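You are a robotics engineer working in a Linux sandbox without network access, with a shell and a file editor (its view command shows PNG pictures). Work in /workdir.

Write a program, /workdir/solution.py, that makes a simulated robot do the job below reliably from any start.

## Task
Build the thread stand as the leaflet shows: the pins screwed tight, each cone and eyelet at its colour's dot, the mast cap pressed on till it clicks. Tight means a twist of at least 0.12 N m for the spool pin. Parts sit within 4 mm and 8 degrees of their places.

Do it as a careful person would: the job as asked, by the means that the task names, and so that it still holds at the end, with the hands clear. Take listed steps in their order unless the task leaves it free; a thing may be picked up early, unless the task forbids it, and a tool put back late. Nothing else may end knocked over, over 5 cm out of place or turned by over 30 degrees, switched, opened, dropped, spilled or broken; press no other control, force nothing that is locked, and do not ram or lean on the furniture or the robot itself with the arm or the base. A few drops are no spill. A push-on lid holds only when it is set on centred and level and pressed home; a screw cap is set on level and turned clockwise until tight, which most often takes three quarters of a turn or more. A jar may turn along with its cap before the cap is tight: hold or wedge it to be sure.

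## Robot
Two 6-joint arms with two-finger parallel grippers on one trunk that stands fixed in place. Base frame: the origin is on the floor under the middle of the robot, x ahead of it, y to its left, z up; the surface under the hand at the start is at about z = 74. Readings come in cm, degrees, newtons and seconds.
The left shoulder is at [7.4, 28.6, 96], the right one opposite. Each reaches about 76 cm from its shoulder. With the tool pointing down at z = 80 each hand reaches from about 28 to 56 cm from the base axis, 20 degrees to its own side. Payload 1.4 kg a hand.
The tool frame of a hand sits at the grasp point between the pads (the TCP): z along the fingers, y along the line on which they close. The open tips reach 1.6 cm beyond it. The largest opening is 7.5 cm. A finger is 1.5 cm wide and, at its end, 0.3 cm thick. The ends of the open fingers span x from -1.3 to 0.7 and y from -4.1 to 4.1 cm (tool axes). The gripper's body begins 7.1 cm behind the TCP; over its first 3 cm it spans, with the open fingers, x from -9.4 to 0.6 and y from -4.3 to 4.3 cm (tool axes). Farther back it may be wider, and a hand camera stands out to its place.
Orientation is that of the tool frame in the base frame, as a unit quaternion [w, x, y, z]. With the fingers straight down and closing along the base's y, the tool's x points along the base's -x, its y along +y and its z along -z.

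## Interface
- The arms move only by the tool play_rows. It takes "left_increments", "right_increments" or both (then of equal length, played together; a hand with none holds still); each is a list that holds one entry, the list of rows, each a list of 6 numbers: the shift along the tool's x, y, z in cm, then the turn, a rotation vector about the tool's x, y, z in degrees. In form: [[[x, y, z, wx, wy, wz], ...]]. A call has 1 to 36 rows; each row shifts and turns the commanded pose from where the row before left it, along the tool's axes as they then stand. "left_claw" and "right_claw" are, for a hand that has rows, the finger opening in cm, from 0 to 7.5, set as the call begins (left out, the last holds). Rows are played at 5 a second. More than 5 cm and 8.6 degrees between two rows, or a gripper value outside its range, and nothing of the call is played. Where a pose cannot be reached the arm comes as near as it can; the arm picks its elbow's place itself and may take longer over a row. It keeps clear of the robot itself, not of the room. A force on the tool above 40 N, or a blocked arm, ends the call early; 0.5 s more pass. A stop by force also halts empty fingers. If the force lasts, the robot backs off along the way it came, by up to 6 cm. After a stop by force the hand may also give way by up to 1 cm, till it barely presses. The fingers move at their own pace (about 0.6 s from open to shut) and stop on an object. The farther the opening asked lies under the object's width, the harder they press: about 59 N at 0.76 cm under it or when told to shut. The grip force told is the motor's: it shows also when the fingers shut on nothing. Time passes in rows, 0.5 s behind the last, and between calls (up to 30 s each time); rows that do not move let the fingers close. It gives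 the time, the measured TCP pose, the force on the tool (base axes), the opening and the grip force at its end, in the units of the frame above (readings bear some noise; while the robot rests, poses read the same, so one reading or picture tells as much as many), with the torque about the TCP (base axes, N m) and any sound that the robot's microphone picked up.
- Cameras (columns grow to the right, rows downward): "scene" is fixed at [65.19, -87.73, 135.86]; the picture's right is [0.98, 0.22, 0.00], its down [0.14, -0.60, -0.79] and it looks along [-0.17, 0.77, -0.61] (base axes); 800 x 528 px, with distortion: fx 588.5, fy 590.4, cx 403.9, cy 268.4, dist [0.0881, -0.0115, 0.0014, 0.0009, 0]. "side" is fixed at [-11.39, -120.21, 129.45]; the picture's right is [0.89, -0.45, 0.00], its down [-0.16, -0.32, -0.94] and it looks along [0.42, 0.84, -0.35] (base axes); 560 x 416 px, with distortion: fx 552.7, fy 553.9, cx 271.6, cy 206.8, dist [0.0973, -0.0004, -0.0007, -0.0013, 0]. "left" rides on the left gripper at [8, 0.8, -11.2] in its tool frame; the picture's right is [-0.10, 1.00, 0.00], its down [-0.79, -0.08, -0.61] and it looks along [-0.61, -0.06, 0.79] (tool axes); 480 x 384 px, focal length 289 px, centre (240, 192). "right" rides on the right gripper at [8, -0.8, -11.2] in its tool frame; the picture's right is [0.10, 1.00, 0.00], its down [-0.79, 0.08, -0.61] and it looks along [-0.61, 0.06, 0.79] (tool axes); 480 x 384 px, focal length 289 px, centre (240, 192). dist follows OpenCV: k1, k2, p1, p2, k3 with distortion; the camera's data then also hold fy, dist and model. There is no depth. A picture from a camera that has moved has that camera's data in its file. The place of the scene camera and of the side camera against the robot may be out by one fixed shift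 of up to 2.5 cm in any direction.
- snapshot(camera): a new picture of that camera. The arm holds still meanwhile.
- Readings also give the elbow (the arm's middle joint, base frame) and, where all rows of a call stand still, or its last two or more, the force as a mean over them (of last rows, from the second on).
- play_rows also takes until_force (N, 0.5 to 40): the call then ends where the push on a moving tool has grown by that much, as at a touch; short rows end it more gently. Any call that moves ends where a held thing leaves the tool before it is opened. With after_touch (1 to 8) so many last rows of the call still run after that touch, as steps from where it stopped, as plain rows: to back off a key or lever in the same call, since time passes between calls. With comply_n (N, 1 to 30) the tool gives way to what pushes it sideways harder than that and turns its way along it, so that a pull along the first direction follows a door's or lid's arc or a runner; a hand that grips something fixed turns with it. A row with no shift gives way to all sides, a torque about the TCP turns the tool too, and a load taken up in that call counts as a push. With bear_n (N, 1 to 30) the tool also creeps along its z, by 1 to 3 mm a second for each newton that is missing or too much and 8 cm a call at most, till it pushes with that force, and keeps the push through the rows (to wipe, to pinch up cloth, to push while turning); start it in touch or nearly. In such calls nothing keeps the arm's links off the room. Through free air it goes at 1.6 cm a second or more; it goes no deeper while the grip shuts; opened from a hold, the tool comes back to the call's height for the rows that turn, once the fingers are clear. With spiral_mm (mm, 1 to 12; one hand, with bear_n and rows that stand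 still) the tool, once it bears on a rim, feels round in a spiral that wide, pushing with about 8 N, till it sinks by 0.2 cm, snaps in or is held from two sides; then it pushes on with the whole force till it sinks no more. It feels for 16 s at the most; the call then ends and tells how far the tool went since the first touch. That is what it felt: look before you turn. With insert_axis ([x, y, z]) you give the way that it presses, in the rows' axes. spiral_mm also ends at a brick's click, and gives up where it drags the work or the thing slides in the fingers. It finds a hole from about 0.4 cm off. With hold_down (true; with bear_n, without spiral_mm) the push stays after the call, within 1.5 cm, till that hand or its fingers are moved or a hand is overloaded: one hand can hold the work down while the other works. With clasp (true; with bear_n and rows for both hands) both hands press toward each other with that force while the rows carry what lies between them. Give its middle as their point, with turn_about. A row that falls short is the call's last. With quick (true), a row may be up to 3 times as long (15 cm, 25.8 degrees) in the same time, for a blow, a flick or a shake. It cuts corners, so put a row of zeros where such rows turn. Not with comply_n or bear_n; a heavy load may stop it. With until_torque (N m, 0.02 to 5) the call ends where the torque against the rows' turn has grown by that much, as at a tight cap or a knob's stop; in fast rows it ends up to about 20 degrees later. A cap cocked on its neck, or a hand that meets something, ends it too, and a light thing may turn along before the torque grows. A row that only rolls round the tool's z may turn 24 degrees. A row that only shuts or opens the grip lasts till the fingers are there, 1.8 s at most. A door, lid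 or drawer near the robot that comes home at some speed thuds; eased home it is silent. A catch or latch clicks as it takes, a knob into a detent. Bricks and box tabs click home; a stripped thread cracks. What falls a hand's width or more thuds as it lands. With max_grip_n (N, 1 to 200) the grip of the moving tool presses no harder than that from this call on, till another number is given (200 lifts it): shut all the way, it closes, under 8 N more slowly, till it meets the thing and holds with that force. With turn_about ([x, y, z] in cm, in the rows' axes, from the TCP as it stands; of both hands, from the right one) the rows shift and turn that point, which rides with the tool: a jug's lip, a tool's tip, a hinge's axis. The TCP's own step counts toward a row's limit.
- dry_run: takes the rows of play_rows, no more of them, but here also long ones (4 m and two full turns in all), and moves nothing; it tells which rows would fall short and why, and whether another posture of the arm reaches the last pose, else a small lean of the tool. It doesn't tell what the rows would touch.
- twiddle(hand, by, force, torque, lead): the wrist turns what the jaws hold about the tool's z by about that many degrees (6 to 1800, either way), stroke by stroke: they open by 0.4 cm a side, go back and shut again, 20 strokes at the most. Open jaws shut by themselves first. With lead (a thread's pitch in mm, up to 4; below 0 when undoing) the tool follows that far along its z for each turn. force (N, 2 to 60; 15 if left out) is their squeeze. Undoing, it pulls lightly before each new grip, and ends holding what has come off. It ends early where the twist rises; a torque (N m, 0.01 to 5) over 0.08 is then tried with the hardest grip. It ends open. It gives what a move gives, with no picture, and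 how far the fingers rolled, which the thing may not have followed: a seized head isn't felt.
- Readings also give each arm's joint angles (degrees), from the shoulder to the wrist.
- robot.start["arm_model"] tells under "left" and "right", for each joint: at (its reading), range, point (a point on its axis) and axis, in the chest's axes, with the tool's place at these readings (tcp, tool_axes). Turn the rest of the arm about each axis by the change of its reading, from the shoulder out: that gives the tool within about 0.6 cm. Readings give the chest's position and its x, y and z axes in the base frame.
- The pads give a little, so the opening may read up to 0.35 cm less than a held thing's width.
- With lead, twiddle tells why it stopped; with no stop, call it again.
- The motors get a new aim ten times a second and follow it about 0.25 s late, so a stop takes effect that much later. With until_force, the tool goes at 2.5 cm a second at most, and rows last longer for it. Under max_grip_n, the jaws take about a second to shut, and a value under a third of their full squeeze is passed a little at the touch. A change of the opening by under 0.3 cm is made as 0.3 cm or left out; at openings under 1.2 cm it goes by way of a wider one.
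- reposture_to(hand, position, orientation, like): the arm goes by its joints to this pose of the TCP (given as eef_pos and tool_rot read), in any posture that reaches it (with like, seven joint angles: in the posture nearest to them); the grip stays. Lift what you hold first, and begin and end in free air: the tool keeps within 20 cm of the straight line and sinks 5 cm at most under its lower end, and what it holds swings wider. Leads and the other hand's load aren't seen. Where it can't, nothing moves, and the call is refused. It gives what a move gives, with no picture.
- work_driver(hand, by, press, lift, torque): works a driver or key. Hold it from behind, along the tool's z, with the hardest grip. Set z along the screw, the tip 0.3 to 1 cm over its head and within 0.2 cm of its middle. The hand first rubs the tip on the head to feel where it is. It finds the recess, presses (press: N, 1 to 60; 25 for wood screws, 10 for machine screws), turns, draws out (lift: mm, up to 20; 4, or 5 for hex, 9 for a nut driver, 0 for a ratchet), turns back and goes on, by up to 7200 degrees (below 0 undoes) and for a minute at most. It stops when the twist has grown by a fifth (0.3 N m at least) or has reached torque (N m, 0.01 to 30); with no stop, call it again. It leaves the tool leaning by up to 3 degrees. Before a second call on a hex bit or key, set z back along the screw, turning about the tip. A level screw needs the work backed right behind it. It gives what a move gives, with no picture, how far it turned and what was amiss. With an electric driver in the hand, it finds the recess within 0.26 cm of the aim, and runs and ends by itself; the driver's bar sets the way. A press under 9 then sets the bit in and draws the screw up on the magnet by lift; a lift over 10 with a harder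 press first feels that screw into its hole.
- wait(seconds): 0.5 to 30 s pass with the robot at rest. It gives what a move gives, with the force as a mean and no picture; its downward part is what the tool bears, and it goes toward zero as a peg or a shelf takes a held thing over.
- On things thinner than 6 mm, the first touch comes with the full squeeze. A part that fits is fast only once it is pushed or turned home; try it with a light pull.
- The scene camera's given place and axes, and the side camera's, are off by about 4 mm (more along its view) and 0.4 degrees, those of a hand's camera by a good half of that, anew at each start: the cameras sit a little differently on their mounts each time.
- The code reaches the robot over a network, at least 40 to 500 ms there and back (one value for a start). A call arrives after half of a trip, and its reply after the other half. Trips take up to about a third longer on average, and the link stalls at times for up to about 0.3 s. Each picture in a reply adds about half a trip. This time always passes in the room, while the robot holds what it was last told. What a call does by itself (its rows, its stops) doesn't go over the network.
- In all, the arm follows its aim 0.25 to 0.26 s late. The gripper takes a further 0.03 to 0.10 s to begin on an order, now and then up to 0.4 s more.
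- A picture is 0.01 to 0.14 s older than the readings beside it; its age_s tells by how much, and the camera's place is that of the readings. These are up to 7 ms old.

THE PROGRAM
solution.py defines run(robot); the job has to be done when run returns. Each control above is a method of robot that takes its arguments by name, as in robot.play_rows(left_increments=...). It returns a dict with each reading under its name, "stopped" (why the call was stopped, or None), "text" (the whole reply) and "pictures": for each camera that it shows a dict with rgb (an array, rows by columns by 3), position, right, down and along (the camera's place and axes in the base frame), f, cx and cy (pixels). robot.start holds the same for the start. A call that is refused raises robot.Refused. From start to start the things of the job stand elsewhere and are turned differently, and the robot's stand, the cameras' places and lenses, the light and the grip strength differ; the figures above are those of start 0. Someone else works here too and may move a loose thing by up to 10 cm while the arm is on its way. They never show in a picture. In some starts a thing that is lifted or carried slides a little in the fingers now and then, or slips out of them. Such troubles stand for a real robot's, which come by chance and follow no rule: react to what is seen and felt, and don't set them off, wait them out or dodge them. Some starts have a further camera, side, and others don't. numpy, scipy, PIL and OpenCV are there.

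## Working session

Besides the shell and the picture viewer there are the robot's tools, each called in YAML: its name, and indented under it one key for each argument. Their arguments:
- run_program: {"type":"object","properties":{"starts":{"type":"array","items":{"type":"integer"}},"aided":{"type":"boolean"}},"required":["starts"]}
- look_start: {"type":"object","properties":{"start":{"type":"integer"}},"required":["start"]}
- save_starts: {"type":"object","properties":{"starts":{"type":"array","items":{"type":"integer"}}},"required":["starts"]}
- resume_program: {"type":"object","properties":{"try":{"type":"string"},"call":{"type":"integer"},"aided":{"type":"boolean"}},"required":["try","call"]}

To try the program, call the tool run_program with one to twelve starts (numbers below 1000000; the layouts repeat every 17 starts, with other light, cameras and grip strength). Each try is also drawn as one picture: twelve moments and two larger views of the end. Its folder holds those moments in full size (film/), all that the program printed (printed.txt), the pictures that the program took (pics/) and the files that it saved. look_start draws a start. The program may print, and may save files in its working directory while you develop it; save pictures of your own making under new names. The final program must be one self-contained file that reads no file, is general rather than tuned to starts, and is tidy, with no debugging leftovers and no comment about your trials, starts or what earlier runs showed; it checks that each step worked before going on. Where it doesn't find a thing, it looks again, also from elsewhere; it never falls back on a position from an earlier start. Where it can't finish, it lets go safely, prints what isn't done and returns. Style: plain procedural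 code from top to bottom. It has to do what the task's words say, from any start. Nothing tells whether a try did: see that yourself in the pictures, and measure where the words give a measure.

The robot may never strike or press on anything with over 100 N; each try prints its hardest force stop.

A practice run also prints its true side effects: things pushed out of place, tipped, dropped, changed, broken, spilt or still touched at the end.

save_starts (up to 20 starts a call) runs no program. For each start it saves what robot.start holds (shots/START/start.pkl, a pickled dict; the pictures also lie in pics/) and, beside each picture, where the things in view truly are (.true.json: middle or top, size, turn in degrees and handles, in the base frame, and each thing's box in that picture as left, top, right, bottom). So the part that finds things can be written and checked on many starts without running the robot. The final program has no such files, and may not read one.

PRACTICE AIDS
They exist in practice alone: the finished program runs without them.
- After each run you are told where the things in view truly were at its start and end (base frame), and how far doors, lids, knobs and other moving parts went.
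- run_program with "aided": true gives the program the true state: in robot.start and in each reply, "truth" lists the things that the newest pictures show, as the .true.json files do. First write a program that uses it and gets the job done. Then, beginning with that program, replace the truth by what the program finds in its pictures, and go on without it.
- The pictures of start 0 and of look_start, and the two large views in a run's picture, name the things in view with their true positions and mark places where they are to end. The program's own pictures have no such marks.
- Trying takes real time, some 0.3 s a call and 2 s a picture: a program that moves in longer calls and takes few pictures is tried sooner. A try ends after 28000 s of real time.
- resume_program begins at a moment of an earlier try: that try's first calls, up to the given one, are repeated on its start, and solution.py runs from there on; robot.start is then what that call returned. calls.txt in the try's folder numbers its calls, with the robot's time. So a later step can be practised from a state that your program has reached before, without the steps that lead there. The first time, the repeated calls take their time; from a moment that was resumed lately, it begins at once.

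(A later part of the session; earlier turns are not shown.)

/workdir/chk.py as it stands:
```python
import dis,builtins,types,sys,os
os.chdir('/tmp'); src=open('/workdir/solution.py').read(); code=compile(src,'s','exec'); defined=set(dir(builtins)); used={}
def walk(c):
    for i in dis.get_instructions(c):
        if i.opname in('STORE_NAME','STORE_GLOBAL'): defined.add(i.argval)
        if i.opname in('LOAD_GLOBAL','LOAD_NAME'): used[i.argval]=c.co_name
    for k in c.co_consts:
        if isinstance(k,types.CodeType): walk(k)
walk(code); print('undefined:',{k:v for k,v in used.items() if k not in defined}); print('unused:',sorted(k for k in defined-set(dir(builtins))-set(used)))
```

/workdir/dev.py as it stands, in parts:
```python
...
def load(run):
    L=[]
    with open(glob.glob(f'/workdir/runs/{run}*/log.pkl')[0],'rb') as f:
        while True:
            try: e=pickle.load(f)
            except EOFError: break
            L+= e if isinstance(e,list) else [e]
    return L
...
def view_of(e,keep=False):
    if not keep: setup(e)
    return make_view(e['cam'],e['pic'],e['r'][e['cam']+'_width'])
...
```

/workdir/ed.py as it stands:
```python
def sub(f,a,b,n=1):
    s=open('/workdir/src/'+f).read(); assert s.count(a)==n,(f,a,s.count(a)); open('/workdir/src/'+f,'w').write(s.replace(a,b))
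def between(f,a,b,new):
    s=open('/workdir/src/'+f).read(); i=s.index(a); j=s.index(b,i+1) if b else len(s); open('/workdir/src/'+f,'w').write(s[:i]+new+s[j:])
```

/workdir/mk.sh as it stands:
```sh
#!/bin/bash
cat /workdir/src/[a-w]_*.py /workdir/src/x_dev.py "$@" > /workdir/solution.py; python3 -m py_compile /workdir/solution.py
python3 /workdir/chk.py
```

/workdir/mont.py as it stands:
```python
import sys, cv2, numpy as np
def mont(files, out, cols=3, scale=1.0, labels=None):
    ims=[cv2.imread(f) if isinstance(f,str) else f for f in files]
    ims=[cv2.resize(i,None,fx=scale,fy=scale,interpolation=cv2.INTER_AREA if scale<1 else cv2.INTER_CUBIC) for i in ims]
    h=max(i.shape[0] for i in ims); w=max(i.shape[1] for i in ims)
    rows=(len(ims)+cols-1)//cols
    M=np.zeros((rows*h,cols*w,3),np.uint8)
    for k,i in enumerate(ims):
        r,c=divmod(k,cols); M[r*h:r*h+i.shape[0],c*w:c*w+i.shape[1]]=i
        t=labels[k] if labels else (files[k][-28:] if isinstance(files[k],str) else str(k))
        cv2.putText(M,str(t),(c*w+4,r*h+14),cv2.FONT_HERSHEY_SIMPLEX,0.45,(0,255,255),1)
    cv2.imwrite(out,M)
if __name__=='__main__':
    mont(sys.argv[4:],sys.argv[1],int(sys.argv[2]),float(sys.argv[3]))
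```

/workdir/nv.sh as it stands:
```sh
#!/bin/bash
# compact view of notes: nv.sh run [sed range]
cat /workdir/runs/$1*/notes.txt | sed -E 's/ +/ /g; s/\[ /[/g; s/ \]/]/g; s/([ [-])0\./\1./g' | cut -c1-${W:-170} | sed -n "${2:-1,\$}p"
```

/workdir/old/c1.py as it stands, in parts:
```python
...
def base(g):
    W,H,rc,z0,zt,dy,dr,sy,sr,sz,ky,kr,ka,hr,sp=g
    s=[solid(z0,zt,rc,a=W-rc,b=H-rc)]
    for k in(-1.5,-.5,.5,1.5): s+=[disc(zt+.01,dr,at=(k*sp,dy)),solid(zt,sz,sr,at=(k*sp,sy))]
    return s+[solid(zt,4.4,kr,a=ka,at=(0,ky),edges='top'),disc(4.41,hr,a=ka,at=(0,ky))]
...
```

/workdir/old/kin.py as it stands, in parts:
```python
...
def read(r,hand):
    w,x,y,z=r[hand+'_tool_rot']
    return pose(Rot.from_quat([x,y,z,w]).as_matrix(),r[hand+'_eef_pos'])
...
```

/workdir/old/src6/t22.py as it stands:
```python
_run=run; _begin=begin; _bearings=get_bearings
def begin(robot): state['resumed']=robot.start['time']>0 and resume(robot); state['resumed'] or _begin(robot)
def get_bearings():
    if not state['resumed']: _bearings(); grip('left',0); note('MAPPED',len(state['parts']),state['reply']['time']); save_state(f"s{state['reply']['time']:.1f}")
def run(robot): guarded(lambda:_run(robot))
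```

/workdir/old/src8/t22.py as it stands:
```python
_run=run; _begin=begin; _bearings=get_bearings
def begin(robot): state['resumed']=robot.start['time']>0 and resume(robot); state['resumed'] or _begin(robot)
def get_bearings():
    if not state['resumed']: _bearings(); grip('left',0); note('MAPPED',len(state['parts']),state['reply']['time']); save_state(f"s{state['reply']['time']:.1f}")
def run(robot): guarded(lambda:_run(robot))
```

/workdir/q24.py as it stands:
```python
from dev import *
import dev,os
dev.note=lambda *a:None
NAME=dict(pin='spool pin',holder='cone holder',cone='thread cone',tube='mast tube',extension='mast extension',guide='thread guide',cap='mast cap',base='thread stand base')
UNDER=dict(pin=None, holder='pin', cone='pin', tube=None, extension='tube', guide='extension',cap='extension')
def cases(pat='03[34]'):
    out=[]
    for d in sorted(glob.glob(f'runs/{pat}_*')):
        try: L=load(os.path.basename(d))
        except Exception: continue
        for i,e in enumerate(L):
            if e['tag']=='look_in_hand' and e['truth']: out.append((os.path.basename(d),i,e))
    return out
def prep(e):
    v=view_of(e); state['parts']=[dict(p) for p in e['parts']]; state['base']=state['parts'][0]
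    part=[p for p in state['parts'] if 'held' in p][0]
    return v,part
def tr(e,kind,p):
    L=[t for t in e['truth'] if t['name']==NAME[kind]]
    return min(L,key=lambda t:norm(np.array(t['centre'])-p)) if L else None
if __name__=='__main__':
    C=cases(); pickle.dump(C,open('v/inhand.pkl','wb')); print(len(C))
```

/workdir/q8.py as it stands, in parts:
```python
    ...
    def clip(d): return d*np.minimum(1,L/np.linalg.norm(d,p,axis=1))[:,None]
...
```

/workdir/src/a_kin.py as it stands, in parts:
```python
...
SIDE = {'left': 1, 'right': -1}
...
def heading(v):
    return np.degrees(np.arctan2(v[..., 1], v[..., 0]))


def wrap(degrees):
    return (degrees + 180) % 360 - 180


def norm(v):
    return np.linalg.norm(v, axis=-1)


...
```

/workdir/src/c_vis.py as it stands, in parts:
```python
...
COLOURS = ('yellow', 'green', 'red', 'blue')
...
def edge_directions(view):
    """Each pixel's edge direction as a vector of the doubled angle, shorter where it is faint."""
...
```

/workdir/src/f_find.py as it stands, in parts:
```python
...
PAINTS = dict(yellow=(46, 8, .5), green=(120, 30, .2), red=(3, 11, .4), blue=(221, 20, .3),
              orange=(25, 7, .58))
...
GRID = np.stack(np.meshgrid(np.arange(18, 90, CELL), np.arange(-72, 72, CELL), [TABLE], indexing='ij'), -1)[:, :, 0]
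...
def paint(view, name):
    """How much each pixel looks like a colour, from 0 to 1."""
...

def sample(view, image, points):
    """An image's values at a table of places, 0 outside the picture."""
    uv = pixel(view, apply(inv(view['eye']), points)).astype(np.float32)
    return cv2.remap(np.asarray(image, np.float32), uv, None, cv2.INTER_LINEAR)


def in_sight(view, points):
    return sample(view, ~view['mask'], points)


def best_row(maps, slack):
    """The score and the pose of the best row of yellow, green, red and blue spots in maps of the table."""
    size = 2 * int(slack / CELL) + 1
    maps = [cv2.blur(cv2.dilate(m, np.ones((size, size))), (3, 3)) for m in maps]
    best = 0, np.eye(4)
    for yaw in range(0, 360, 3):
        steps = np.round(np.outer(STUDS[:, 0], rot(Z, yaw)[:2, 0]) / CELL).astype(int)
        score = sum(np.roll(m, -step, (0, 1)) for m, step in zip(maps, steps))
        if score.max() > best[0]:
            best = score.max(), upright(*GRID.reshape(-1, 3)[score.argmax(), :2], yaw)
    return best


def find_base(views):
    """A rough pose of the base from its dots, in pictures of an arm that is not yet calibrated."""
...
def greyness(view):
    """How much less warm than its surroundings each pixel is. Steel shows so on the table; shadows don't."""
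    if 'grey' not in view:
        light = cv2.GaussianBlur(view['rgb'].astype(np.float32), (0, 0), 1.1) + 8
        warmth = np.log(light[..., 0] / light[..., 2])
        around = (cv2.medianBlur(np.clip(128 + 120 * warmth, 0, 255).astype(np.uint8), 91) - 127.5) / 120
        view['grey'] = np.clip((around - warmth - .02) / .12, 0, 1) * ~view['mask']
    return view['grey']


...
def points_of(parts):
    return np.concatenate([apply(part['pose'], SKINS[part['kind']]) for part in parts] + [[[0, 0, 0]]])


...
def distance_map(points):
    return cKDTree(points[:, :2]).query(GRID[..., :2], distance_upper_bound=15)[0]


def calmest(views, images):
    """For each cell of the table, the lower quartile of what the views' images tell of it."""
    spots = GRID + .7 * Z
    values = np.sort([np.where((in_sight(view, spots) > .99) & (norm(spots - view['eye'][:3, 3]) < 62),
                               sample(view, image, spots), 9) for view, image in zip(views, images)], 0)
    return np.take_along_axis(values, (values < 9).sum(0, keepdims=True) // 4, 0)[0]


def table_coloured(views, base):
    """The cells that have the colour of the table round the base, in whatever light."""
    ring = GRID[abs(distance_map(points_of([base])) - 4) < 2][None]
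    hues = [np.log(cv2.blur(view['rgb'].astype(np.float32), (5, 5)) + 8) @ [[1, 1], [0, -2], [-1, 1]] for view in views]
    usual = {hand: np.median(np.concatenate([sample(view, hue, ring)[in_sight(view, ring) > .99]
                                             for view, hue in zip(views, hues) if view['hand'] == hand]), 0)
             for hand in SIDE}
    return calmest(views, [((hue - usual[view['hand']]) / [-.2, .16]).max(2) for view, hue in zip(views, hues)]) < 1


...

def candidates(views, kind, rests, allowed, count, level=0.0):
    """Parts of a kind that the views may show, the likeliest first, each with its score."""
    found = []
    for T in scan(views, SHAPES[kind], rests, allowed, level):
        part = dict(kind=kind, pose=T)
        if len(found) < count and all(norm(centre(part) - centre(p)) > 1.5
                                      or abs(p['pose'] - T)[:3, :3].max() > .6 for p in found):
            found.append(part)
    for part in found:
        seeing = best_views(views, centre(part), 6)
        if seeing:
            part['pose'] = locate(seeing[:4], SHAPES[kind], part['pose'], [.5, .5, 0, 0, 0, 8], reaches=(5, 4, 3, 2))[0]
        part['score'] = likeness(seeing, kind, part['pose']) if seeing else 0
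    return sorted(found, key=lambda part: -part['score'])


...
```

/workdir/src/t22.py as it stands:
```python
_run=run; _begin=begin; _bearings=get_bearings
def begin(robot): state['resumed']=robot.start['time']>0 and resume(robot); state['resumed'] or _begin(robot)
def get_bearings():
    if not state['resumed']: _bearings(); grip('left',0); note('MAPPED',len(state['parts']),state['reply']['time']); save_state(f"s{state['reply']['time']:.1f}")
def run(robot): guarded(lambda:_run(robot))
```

resume_program:
  try: "038_start58"
  call: 865
  aided: false

```text
start 58: the program ran to its end; ended at 1632 s after 33 calls; force stops 0; side effects: none; picture: runs/044_start58/film.png
truly, at the start (base frame, cm): thread stand base middle [47.7, -8.0, 76.2], turned -94.0 degrees; cone holder middle [56.4, 23.2, 76.2], turned -176.0 degrees; thread cone middle [60.0, -47.0, 79.5], turned 135.0 degrees; cone holder middle [30.7, 24.5, 76.2], turned -80.0 degrees; thread cone middle [41.2, -44.5, 79.5], turned -11.0 degrees; cone holder middle [51.7, 36.3, 76.2], turned 179.0 degrees; thread cone middle [53.9, -36.0, 79.5], turned 13.0 degrees; cone holder middle [61.7, -11.5, 76.2], turned -70.0 degrees; thread cone middle [45.4, -31.2, 79.5], turned -75.0 degrees; mast tube middle [29.8, -38.3, 81.0], turned -66.0 degrees; mast extension middle [32.4, -44.2, 81.1], turned -66.0 degrees; thread guide middle [30.1, -12.0, 74.7], turned -124.0 degrees; spool pin middle [33.3, 5.7, 74.7], turned -40.0 degrees; spool pin middle [27.6, 14.5, 74.7], turned 40.0 degrees; spool pin middle [37.2, 13.6, 74.7], turned 2.0 degrees; spool pin middle [33.1, 35.1, 74.7], turned 25.0 degrees
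truly, at the end (base frame, cm): thread stand base middle [48.8, -8.5, 76.2], turned -89.0 degrees; cone holder middle [48.0, -4.4, 79.2], turned 153.0 degrees; thread cone middle [47.9, 3.4, 82.8], turned -166.0 degrees; cone holder middle [48.1, -12.4, 79.2], turned -125.0 degrees; thread cone middle [41.2, -44.5, 79.5], turned -11.0 degrees; cone holder middle [47.9, 3.5, 79.2], turned 151.0 degrees; thread cone middle [53.9, -36.0, 79.5], turned 13.0 degrees; cone holder middle [48.3, -20.4, 79.2], turned -103.0 degrees; thread cone middle [48.3, -20.3, 82.8], turned -59.0 degrees; mast tube middle [29.8, -38.3, 81.0], turned -66.0 degrees; mast extension middle [32.4, -44.2, 81.1], turned -66.0 degrees; thread guide middle [30.1, -12.0, 74.7], turned -124.0 degrees; spool pin middle [48.1, -12.5, 79.6], turned 123.0 degrees; spool pin middle [48.0, -4.5, 79.6], turned 140.0 degrees; mast cap middle [35.5, -27.3, 74.9], turned 90.0 degrees; mast block middle [31.1, -41.2, 75.5], turned -66.0 degrees
```

```bash
cd /workdir; ./nv.sh 044_start58 | cut -c1-190 | head -20
```

```text
spot cone [([48.3, 3.7, 82.8], 1.0, .56), ([53.8, 1.6, 78.0], -.1, .14), ([55.5, .9, 76.4], -.1, .13)]
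move .40 True [48. 4. 83.] [48. 4. 77.] 45
 [3 reach_down t=1603]
take cone left 2 [-.09 .04 .02 -. .] .88 .63
 down [-.02 .02 .17] F=[0 0 3] M=[.03, .06, .0] w=6.17 g=0
 [4 look_in_hand t=1613]
 held [-.09 -.02 .01 -.16 .54 .14] .88
 target [-.06 -.14 -.03] .82 [-.06 -.14 -.03] .00
 sits [-.02 .13 -.08 .66] .72 [.02 -.06 -.02] .92
DONE cone t=1631.7 real=72 None
```

```bash
cd /workdir; ./mk.sh src/t22.py
```

```text
undefined: {}
unused: []
```

run_program:
  starts: [59,60,61,62,63,64,65,66,67,68]
  aided: false

```text
start 59: the simulator could not run this start; take another

start 60: the simulator could not run this start; take another

start 61: the simulator could not run this start; take another

start 62: the simulator could not run this start; take another

start 63: the simulator could not run this start; take another

start 64: the simulator could not run this start; take another

start 65: the simulator could not run this start; take another

start 66: the simulator could not run this start; take another

start 67: the simulator could not run this start; take another

start 68: the simulator could not run this start; take another
```

```bash
cd /workdir; df -h /workdir /tmp | head; free -m; du -sh runs; ls runs | tail -5; ls -la runs/045_start59 2>/dev/null | head; ps aux --sort=-%mem | head -8 | cut -c1-170; python3 -c "import ast;ast.parse(open('solution.py').read());print('parses')"
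```

```text
Filesystem      Size  Used Avail Use% Mounted on
/dev/vda        252G  5.5G   76G   7% /
/dev/vda        252G  5.5G   76G   7% /
               total        used        free      shared  buff/cache   available
Mem:            3984         275        3797          13          71        3709
Swap:              0           0           0
3.9G	runs
045_start64
045_start65
045_start66
045_start67
045_start68
total 18560
drwxr-xr-x  4 agent agent     4096 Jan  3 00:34 .
drwxr-xr-x 92 agent agent     4096 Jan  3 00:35 ..
drwxr-xr-x  2 agent agent     4096 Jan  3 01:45 .link
-rw-r--r--  1 agent agent 18881333 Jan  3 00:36 log.pkl
-rw-r--r--  1 agent agent      347 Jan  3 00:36 notes.txt
drwxr-xr-x  2 agent agent     4096 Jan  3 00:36 pics
-rw-r--r--  1 agent agent        0 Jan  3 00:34 printed.txt
-rw-r--r--  1 agent agent    99168 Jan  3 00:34 solution.py
USER       PID %CPU %MEM    VSZ   RSS TTY      STAT START   TIME COMMAND
root         1  0.3  0.3  65968 14228 ?        S<Ll Jan01   5:57 /process_api --firecracker-init --addr 0.0.0.0:2024 --max-ws-buffer-size 32768 --block-local-connections 
agent    26829  0.0  0.1   7112  4196 ?        R    01:56   0:00 ps aux --sort=-%mem
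agent    26812  0.0  0.0   7696  3412 ?        S    01:55   0:00 sleep 120
agent      450  0.0  0.0   6144  3392 ?        Ss   Jan01   0:01 bash /dev/fd/3
agent    26817  0.0  0.0   6144  3384 ?        S    01:56   0:00 bash /dev/fd/3
agent    26831  0.0  0.0   7696  3348 ?        S    01:56   0:00 cut -c1-170
parses
```

```bash
cd /workdir; for d in runs/045_*; do echo "$d $(stat -c %y $d/notes.txt 2>/dev/null | cut -c12-19) $(wc -l < $d/notes.txt 2>/dev/null) $(tail -1 $d/notes.txt 2>/dev/null | cut -c1-80) | $(head -c 100 $d/printed.txt)"; done; ./mk.sh src/t22.py
```

```text
runs/045_start59 00:36:33 3 right [ 0.42  0.28 -0.04 -4.15  1.58  1.42  0.27  0.06 -0.02  0.13 -0.67] [0.01  | 
runs/045_start60 00:36:22 3 right [-0.24  0.84  0.39  1.24 -1.22 -1.22 -0.01  0.03 -0.06 -0.09 -1.58] [0.04  | 
runs/045_start61 00:36:42 3 right [-0.4   0.26  0.52 -2.59 -1.93 -1.93  0.07 -0.03 -0.11 -0.06 -0.91] [0.03  | 
runs/045_start62 00:36:42 3 right [-0.13  0.7   0.26  0.94 -0.37 -2.66  0.03 -0.02 -0.1   0.14 -1.4 ] [0.04  | 
runs/045_start63 00:36:46 3 right [ 0.08  0.84  0.22  0.95 -0.55  2.77  0.09  0.05 -0.01 -0.05 -1.13] [0.02  | 
runs/045_start64 00:36:20 3 right [-0.18  0.38  0.09  0.6  -0.78  2.69 -0.04  0.06 -0.12 -0.08 -1.19] [0.03  | 
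runs/045_start65 00:36:32 3 right [ 0.74  0.73  0.86 -1.57  2.27 -0.34  0.02 -0.02  0.   -0.15 -1.41] [0.05  | 
runs/045_start66 00:36:47 3 right [ 0.12  0.93 -0.04  0.12  0.38  0.2   0.07 -0.05  0.01 -0.02 -1.22] [0.03  | 
runs/045_start67 00:36:51 3 right [-0.47  0.88  0.45  3.6  -0.53 -3.34 -0.33  0.25  0.03 -0.08 -1.71] [0.04  | 
runs/045_start68 00:37:04 3 right [ 0.54  0.81  0.23 -0.02  2.08  0.47 -0.    0.02 -0.07  0.31 -1.28] [0.03  | 
undefined: {}
unused: []
```

```bash
cd /workdir; sed -n 1,140p src/c_vis.py
```

```text
# ---------------------------------------------------------------- shapes

def prism(lo, hi, edges='outline'):
    """A convex solid between two rings. edges: which of its edges to look for in pictures."""
    lo, hi = np.array(lo, float), np.array(hi, float)
    n = np.cross(np.roll(lo, -1, 0) - lo, hi - lo)
    n /= norm(n)[:, None]
    planes = np.r_[np.c_[n, -(n * lo).sum(1)], [[0, 0, -1, lo[0, 2]], [0, 0, 1, -hi[0, 2]]]]
    return dict(lo=lo, hi=hi, planes=planes, edges=edges, flat=hi[0, 2] - lo[0, 2] < .01)


def solid(z0, z1, r0, r1=None, a=0.0, b=0.0, at=(0.0, 0.0), edges='outline'):
    """A cylinder or cone, drawn out by a along x and b along y; a flat mark if z0 == z1."""
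    t = (np.arange(40) + .5) * np.pi / 20
    u = np.c_[np.cos(t), np.sin(t)]
    core = at + np.sign(u) * [a, b]
    return prism(np.c_[core + r0 * u, np.full(40, z0)],
                 np.c_[core + (r1 or r0) * u, np.full(40, max(z1, z0 + 1e-3))], edges)


def rectangle(x0, x1, y0, y1, z):
    y0, y1 = sorted((y0, y1))
    return [[x1, y0, z], [x1, y1, z], [x0, y1, z], [x0, y0, z]]


def box(x0, x1, y0, y1, z0, z1, edges='outline'):
    return prism(rectangle(x0, x1, y0, y1, z0), rectangle(x0, x1, y0, y1, z1), edges)


def gripper(opening, tip=1.4):
    shape = [box(-9.4, .7, -4.4, 4.4, -10, -6.1, None)]
    for s in (1, -1):
        rings = [rectangle(back, .63, s * (opening / 2 + inner), s * (opening / 2 + outer), z)
                 for back, inner, outer, z in ((-9.4, .1, 2.4, -6.1), (-6.3, .1, 2.3, -4.9),
                                               (-3.1, -.03, .76, -1.5), (-1.73 + .907 * tip, -.03, .49 - .186 * tip, tip))]
        shape += [prism(*rings[:2], None), prism(*rings[1:3], None), prism(*rings[2:], 'top')]
    return shape


COLOURS = ('yellow', 'green', 'red', 'blue')
STUDS = np.array([[x, -.8, 1.6] for x in (-12, -4, 4, 12)])
SOCKET = np.array([0, 4.4, 4.4])
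BASE = ([solid(.39, 1.6, 2, a=14.4, b=4.13),
         solid(1.6, 4.4, 1.16, a=.48, at=SOCKET[:2], edges='top'),
         solid(4.41, 4.41, .78, a=.48, at=SOCKET[:2])]
        + [solid(1.61, 1.61, .8, at=(x, -5)) for x in STUDS[:, 0]]
        + [solid(1.6, 2.42, .27, at=p[:2]) for p in STUDS])


def hidden(points, eye, planes, slack=0.03):
    """Which of the points a convex solid hides from the eye."""
    d0 = points @ planes[:, :3].T + planes[:, 3] + slack
    d1 = planes[:, :3] @ eye + planes[:, 3] + slack
    with np.errstate(all='ignore'):
        t = d0 / (d0 - d1)
    enter = np.where(d0 > 0, np.where(d1 > 0, 9, t), 0).max(1)
    leave = np.where((d0 <= 0) & (d1 > 0), t, 1).min(1)
    return enter < leave


def contour(shape, eye, gap):
    """Points along the outlines that the eye sees, their tangents and their solids' numbers."""
    starts, ends, owners = [], [], []
    for k, s in enumerate(shape):
        facing = s['planes'][:, :3] @ eye + s['planes'][:, 3] > 0
        side, lo, hi = facing[:-2], s['lo'], s['hi']
        if s['flat']:
            edges = [(hi, np.roll(hi, -1, 0), np.full(len(hi), facing[-1]))]
        else:
            edges = [(lo, hi, side != np.roll(side, 1)),
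                     (hi, np.roll(hi, -1, 0), side != facing[-1]),
                     (lo, np.roll(lo, -1, 0), side != facing[-2])]
            edges = {'outline': edges, 'top': edges[:2], 'foot': edges[::2], 'sides': edges[:1],
                     None: []}[s['edges']]
        for a, b, used in edges:
            starts.append(a[used])
            ends.append(b[used])
            owners.append(np.full(used.sum(), k))
    starts, ends, owners = map(np.concatenate, (starts, ends, owners))
    length = norm(ends - starts)
    reached = np.cumsum(length)
    at = np.arange(gap / 2, length.sum(), gap)
    i = np.searchsorted(reached, at)
    tangents = (ends - starts)[i] / length[i, None]
    points = ends[i] - tangents * (reached[i] - at)[:, None]
    seen = np.ones(len(points), bool)
    for s in shape:
        if not s['flat']:
            seen[seen] = ~hidden(points[seen], eye, s['planes'])
    return points[seen], tangents[seen], owners[i][seen]


# ---------------------------------------------------------------- pictures

def camera_pose(picture):
    R = np.c_[picture['right'], picture['down'], picture['along']]
    return pose(picture['position'], Rotation.from_matrix(R).as_matrix())


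def pixel(view, points):
    """Pixels of points given in the camera's frame."""
    return points[..., :2] / np.maximum(points[..., 2:], .5) * view['f'] + view['centre']


def silhouette(view, shape, C, grow=0):
    """The pixels that a shape covers. C is its pose in the camera's frame."""
    mask = np.zeros(view['rgb'].shape[:2], np.uint8)
    for s in shape:
        points = apply(C, np.r_[s['lo'], s['hi']])
        if points[:, 2].max() > 1:
            hull = cv2.convexHull(np.round(pixel(view, points) * 8).astype(np.int32))
            cv2.fillConvexPoly(mask, hull, 1, shift=3)
    return cv2.dilate(mask, np.ones((2 * grow + 1,) * 2)) > 0


def tool_in_camera(hand):
    return inv(state['arm'][hand]['camera'])


def make_view(hand, picture, opening):
    smooth = cv2.GaussianBlur(picture['rgb'].astype(np.float32), (0, 0), .7)
    grey = smooth.mean(2, keepdims=True)
    view = dict(hand=hand, rgb=picture['rgb'], f=picture['f'], opening=opening,
                centre=np.array([picture['cx'], picture['cy']]) - .5,
                channels=np.concatenate([grey, 1.3 * (smooth - grey)], 2),
                q=inverse(hand, camera_pose(picture) @ inv(state['mount'][hand])))
    view['eye'] = true_camera(hand, view['q'])
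    view['mask'] = silhouette(view, gripper(opening), tool_in_camera(hand), 3)
    view['mask'][300:] = True
    return view


def look(hand):
    picture = state['robot'].snapshot(camera=hand)['pictures'][hand]
    return make_view(hand, picture, width(hand))


def marks(view, shape, C, gap=3.0):
    """Outline points of a shape that are in sight: points, pixels, normals, solids' numbers."""
```

```bash
cd /workdir; sed -n 140,231p src/c_vis.py; grep -n "channels\|paint(" src/[a-w]_*.py | cut -c1-140
```

```text
    """Outline points of a shape that are in sight: points, pixels, normals, solids' numbers."""
    eye = inv(C)[:3, 3]
    points, tangents, owners = contour(shape, eye, gap * max(.8 * norm(eye), 8) / view['f'])
    uv = pixel(view, apply(C, points))
    along = pixel(view, apply(C, points + .01 * tangents)) - uv
    normals = along[:, ::-1] * [1, -1] / (norm(along)[:, None] + 1e-9)
    h, w = view['mask'].shape
    ok = (apply(C, points)[:, 2] > 2) & (uv > 3).all(1) & (uv < [w - 4, h - 4]).all(1)
    ok[ok] = ~view['mask'][uv[ok, 1].astype(int), uv[ok, 0].astype(int)]
    return points[ok], uv[ok], normals[ok], owners[ok]


def find_edges(view, uv, normals, reach):
    """How far along its normal the best edge lies from each pixel, and its contrast."""
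    s = np.arange(-reach - 1, reach + 1.01, .5)
    profile = 0
    for aside in (-1, 0, 1):
        at = (uv + aside * normals[:, ::-1] * [1, -1])[:, None] + s[:, None] * normals[:, None]
        profile = profile + cv2.remap(view['channels'], at.astype(np.float32), None,
                                      cv2.INTER_LINEAR, borderMode=cv2.BORDER_REPLICATE) / 3
    step = norm(profile[:, 2:] - profile[:, :-2]) / (profile[..., 0].mean(1)[:, None] + 25)
    before, middle, after, s = step[:, :-2], step[:, 1:-1], step[:, 2:], s[2:-2]
    score = np.sqrt(middle) * (middle >= np.maximum(before, after)) * np.exp(-.5 * (s / reach) ** 2)
    best = np.arange(len(uv)), score.argmax(1)
    a, b, c = before[best], middle[best], after[best]
    return s[best[1]] + np.clip(.25 * (a - c) / (a - 2 * b + c - 1e-9), -.25, .25), b * (score[best] > 0)


def edge_directions(view):
    """Each pixel's edge direction as a vector of the doubled angle, shorter where it is faint."""
    if 'directions' not in view:
        f = view['channels']
        gx, gy = (cv2.Sobel(f, cv2.CV_32F, *d) / 8 / (f[..., :1] + 25) for d in ((1, 0), (0, 1)))
        xx, yy, xy = (gx * gx).sum(2), (gy * gy).sum(2), (gx * gy).sum(2)
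        d = np.dstack([xx - yy, 2 * xy]) / (xx + yy + .03 ** 2)[..., None]
        d[view['mask']] = 0
        view['directions'] = cv2.GaussianBlur(d, (0, 0), 1.2)
    return view['directions']


def best_shift(view, uv, normals, reach):
    """The shift in the picture that lays an outline best on the edges."""
    d = np.pad(edge_directions(view), ((reach, reach), (reach, reach), (0, 0)))
    score = np.zeros((2 * reach + 1,) * 2, np.float32)
    for (u, v), (a, b) in zip(np.round(uv).astype(int), normals):
        score += d[v:v + 2 * reach + 1, u:u + 2 * reach + 1] @ np.float32([a * a - b * b, 2 * a * b])
    row, column = np.unravel_index(score.argmax(), score.shape)
    return np.array([column - reach, row - reach])


def adjust(matches, x, spread, scale):
    """Robust least squares on (view, place, points, goal pixels, normals, weights)."""
    def misses(y):
        return np.concatenate([((pixel(view, apply(place(y), points)) - goal) * normals).sum(1)
                               for view, place, points, goal, normals, _ in matches])
    weights = np.concatenate([m[5] for m in matches])
    for _ in range(3):
        r = misses(x)
        J = np.array([(misses(x + h) - r) / 1e-3 for h in np.eye(len(x)) * 1e-3]).T
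        w = .1 * weights / (1 + (r / scale) ** 2) ** 2 / scale ** 2
        information = J.T @ (J * w[:, None]) + np.diag(spread ** -2.0)
        x = x - np.linalg.solve(information, J.T @ (w * r) + x / spread ** 2)
    return x, information, misses(x), weights


def fit(sights, spread, search=0, reaches=(6, 4, 2.5, 1.5)):
    """Finds the numbers x that lay shapes on the edges in pictures.

    sights holds (view, shape, place), where place(x) is the shape's pose in the camera's frame.
    Returns x, the share of the outlines that lies on edges, and the information about x.
    """
    spread = np.array(spread, float)
    x = np.zeros(len(spread))
    for reach in ([None] if search else []) + list(reaches):
        matches = []
        for view, shape, place in sights:
            points, uv, normals, _ = marks(view, shape, place(x))
            if len(points) < 8:
                continue
            if reach is None:
                goal = uv + best_shift(view, uv, normals, search)
                matches += [(view, place, points, goal, np.tile(e, (len(uv), 1)), np.full(len(uv), 1e4))
                            for e in np.eye(2)]
            else:
                off, contrast = find_edges(view, uv, normals, reach)
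                matches.append((view, place, points, uv + off[:, None] * normals, normals,
                                np.clip((contrast - .015) / .08, 0, 1)))
        if not matches:
            return x, 0.0, np.diag(spread ** -2.0)
        x, information, r, weights = adjust(matches, x, spread, .6 * reach if reach else 100)
    return x, np.mean((abs(r) < .7) * np.minimum(3 * weights, 1)), information

src/c_vis.py:126:                channels=np.concatenate([grey, 1.3 * (smooth - grey)], 2),
src/c_vis.py:158:        profile = profile + cv2.remap(view['channels'], at.astype(np.float32), None,
src/c_vis.py:171:        f = view['channels']
src/f_find.py:15:def paint(view, name):
src/f_find.py:58:        on_plate = np.clip(4 * cv2.blur(paint(view, 'dark'), (25, 25)) - 1, 0, 1)
src/f_find.py:59:        score, row = best_row([sample(view, paint(view, c) * on_plate, GRID + 1.6 * Z) for c in COLOURS], 1)
src/f_find.py:160:    return (sum(sample(v, paint(v, name), inside).mean() for v in views)
src/f_find.py:263:    _, row = best_row([sum(sample(v, paint(v, c), spots) for v in views) * allowed / (seen + .3) for c in COLOURS], .5)
```

```bash
cd /workdir; python3 - <<'E'
from ed import *
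sub('c_vis.py','''    smooth = cv2.GaussianBlur(picture['rgb'].astype(np.float32), (0, 0), .7)
    grey = smooth.mean(2, keepdims=True)
''','')
sub('c_vis.py','''                channels=np.concatenate([grey, 1.3 * (smooth - grey)], 2),
''','')
sub('c_vis.py','''def find_edges(view, uv, normals, reach):
''','''def smoothed(view, blur=.7):
    return cv2.GaussianBlur(view['rgb'].astype(np.float32), (0, 0), blur)


def channels(rgb):
    """Brightness, and how each colour differs from it."""
    grey = rgb.mean(2, keepdims=True)
    return np.concatenate([grey, 1.3 * (rgb - grey)], 2)


def find_edges(view, uv, normals, reach):
''')
between('c_vis.py',"    profile = 0\n","    step = norm(",'''    image, profile = smoothed(view), 0
    for aside in (-1, 0, 1):
        at = (uv + aside * normals[:, ::-1] * [1, -1])[:, None] + s[:, None] * normals[:, None]
        profile += channels(cv2.remap(image, at.astype(np.float32), None, cv2.INTER_LINEAR,
                                      borderMode=cv2.BORDER_REPLICATE)) / 3
''')
sub('c_vis.py',"        f = view['channels']\n","        f = channels(smoothed(view))\n")
between('f_find.py','def paint(view, name):','def sample(','''def paint(rgb, name):
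    """How much each pixel looks like a colour, from 0 to 1."""
    hue, vivid, light = cv2.split(cv2.cvtColor(rgb, cv2.COLOR_RGB2HSV))
    if name == 'white':
        return np.clip((.32 - vivid) / .12, 0, 1) * np.clip((light - 70) / 40, 0, 1)
    if name == 'dark':
        return np.clip((125 - light) / 35, 0, 1) * np.clip((.45 - vivid) / .15, 0, 1)
    middle, spread, least = PAINTS[name]
    return np.exp(-.5 * (wrap(hue - middle) / spread) ** 2) * np.clip((vivid - least) / .15, 0, 1)


''')
sub('f_find.py','''def best_row(maps, slack):''','''def paint_at(view, name, points):
    return paint(sample(view, cv2.blur(view['rgb'], (2, 2)), points), name) * in_sight(view, points)


def best_row(maps, slack):''')
sub('f_find.py','''cv2.blur(paint(view, 'dark'), (25, 25)) - 1, 0, 1)
        score, row = best_row([sample(view, paint(view, c) * on_plate, GRID + 1.6 * Z) for c in COLOURS], 1)
''','''cv2.blur(paint(smoothed(view), 'dark') * ~view['mask'], (25, 25)) - 1, 0, 1)
        spots = GRID + 1.6 * Z
        score, row = best_row([paint_at(view, c, spots) * sample(view, on_plate, spots) for c in COLOURS], 1)
''')
sub('f_find.py',"sample(v, paint(v, name), inside)","paint_at(v, name, inside)")
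sub('f_find.py',"sample(v, paint(v, c), spots)","paint_at(v, c, spots)")
sub('f_find.py',"cv2.GaussianBlur(view['rgb'].astype(np.float32), (0, 0), 1.1) + 8","smoothed(view, 1.1) + 8")
sub('f_find.py',"        view['grey'] = np.clip((around - warmth - .02) / .12, 0, 1) * ~view['mask']","        view['grey'] = np.float32(np.clip((around - warmth - .02) / .12, 0, 1) * ~view['mask'])")
between('f_find.py','def table_coloured(views, base):','def candidates(','''def hues(view):
    """How warm and how pink each pixel is, in whatever light."""
    return np.log(smoothed(view, 1.4) + 8) @ np.float32([[1, 1], [0, -2], [-1, 1]])


def table_coloured(views, base):
    """The cells that have the colour of the table round the base."""
    ring = GRID[abs(distance_map(points_of([base])) - 4) < 2][None]
    usual = {hand: np.median(np.concatenate([sample(view, hues(view), ring)[in_sight(view, ring) > .99]
                                             for view in views if view['hand'] == hand]), 0) for hand in SIDE}
    return calmest(views, (((hues(view) - usual[view['hand']]) / [-.2, .16]).max(2) for view in views)) < 1


def bare_table(views, seed):
    """The cells of the table on which nothing lies: they show no edges and join up with many of the seed's cells."""
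    edges = (cv2.dilate(np.maximum(norm(edge_directions(view)), view['mask']), np.ones((3, 3))) for view in views)
    count, regions = cv2.connectedComponents((calmest(views, edges) < .2).astype(np.uint8), connectivity=4)
    return (np.bincount(regions[seed], minlength=count) > 600)[regions] & (regions > 0)


''')
E
./mk.sh src/t22.py; OMP_NUM_THREADS=1 timeout 500 python3 p21.py 2>&1 | head -30
```

```text
undefined: {}
unused: []
imports rss 98 peak 109
log rss 116 peak 116
30
views rss 123 peak 123
coloured rss 132 peak 141
mapped rss 199 peak 199
48.809547901153564 18
{'rgb': ('uint8', 552), 'mask': ('bool', 184), 'directions': ('float32', 1474), 'grey': ('float32', 737)}
freed rss 199 peak 199
pin rss 199 peak 199
holder rss 199 peak 199
cone rss 199 peak 199
guide rss 199 peak 199
tube rss 199 peak 199
extension rss 199 peak 199
cap rss 199 peak 199
```

```bash
cd /workdir; cat > p22.py <<'E'
from q30 import *
import dev
for d in sorted(glob.glob('runs/038_*'))+sorted(glob.glob('runs/045_*')):
    L=[]
    with open(d+'/log.pkl','rb') as f:
        for i in range(20): L.append(pickle.load(f))
    V=[view_of(e) for e in L if e['tag']=='watch'][:16]
    r=find_base(V); print(d[-2:],None if r is None else (r[0][:2,3].round(),round(heading(r[0][:,0])),round(r[1][1][1],2)),end='; ',flush=True)
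E
(OMP_NUM_THREADS=1 timeout 550 python3 p19.py full '038_*' > v/m1.txt 2>&1 & OMP_NUM_THREADS=1 timeout 550 python3 p22.py > v/m2.txt 2>&1; OMP_NUM_THREADS=1 timeout 300 python3 p20.py >> v/m2.txt 2>&1; wait); cat v/m1.txt v/m2.txt | cut -c1-900 | head -30
```

```text
038_start51 18 18 gone [] new [] 37s
038_start52 18 18 gone [] new [] 43s
038_start53 18 18 gone [] new [] 42s
038_start54 18 18 gone [] new [] 45s
038_start55 18 18 gone [] new [] 47s
038_start56 18 18 gone [] new [] 53s
038_start57 18 18 gone [] new [] 49s
038_start58 18 18 gone [] new [] 43s
51 (array([ 56., -10.]), 72, np.float32(0.9)); 52 (array([ 59., -14.]), 105, np.float32(0.88)); 53 (array([57., -7.]), -84, np.float32(0.96)); 54 (array([65., -4.]), -84, np.float32(0.93)); 55 (array([52.,  4.]), -84, np.float32(0.96)); 56 (array([56., -2.]), -90, np.float32(0.91)); 57 (array([58., -6.]), -96, np.float32(0.95)); 58 (array([47., -7.]), -93, np.float32(0.96)); 59 (array([ 51., -19.]), 78, np.float32(0.72)); 60 (array([ 54., -11.]), -93, np.float32(0.93)); 61 (array([ 51., -12.]), -96, np.float32(0.97)); 62 (array([ 54., -11.]), -90, np.float32(0.94)); 63 (array([54., -8.]), -156, np.float32(0.89)); 64 (array([52., -9.]), -87, np.float32(0.94)); 65 (array([ 53., -10.]), 87, np.float32(0.85)); 66 (array([47., -0.]), -93, np.float32(0.93)); 67 (array([ 45., -16.]), -111, np.float32(0.82)); 68 (array([ 58., -10.]), 72, np.float32(0.89)); [(96, 'l'), (97, 'r'), (98, 'l'), (99, 
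spot cone [([49.4, 5.3, 85.2], 0.9, 0.44), ([58.5, 3.7, 76.4], -0.1, 0.15), ([57.1, 3.5, 78.0], -0.1, 0.13)]
True 4.090067625045776 21.06727386816896
0.48685717582702637 True left
[54.28 -3.78 79.19] [[78.5, 24.8, 76.2], [57.7, 27.0, 76.2], [54.6, -4.1, 84.9], [54.2, 4.3, 79.2]]
spot holder [([54.8, -4.1, 84.9], 0.9, 0.42), ([65.0, -5.0, 76.1], -0.3, 0.17), ([63.7, -0.6, 76.1], -0.3, 0.13)]
True 20.73026783153641
spot holder [([60.8, 31.8, 76.2], 1.0, 0.52), ([62.0, 30.6, 76.1], -0.3, 0.3), ([61.1, 33.3, 76.1], -0.3, 0.24)]
True
2.182453751564026
```

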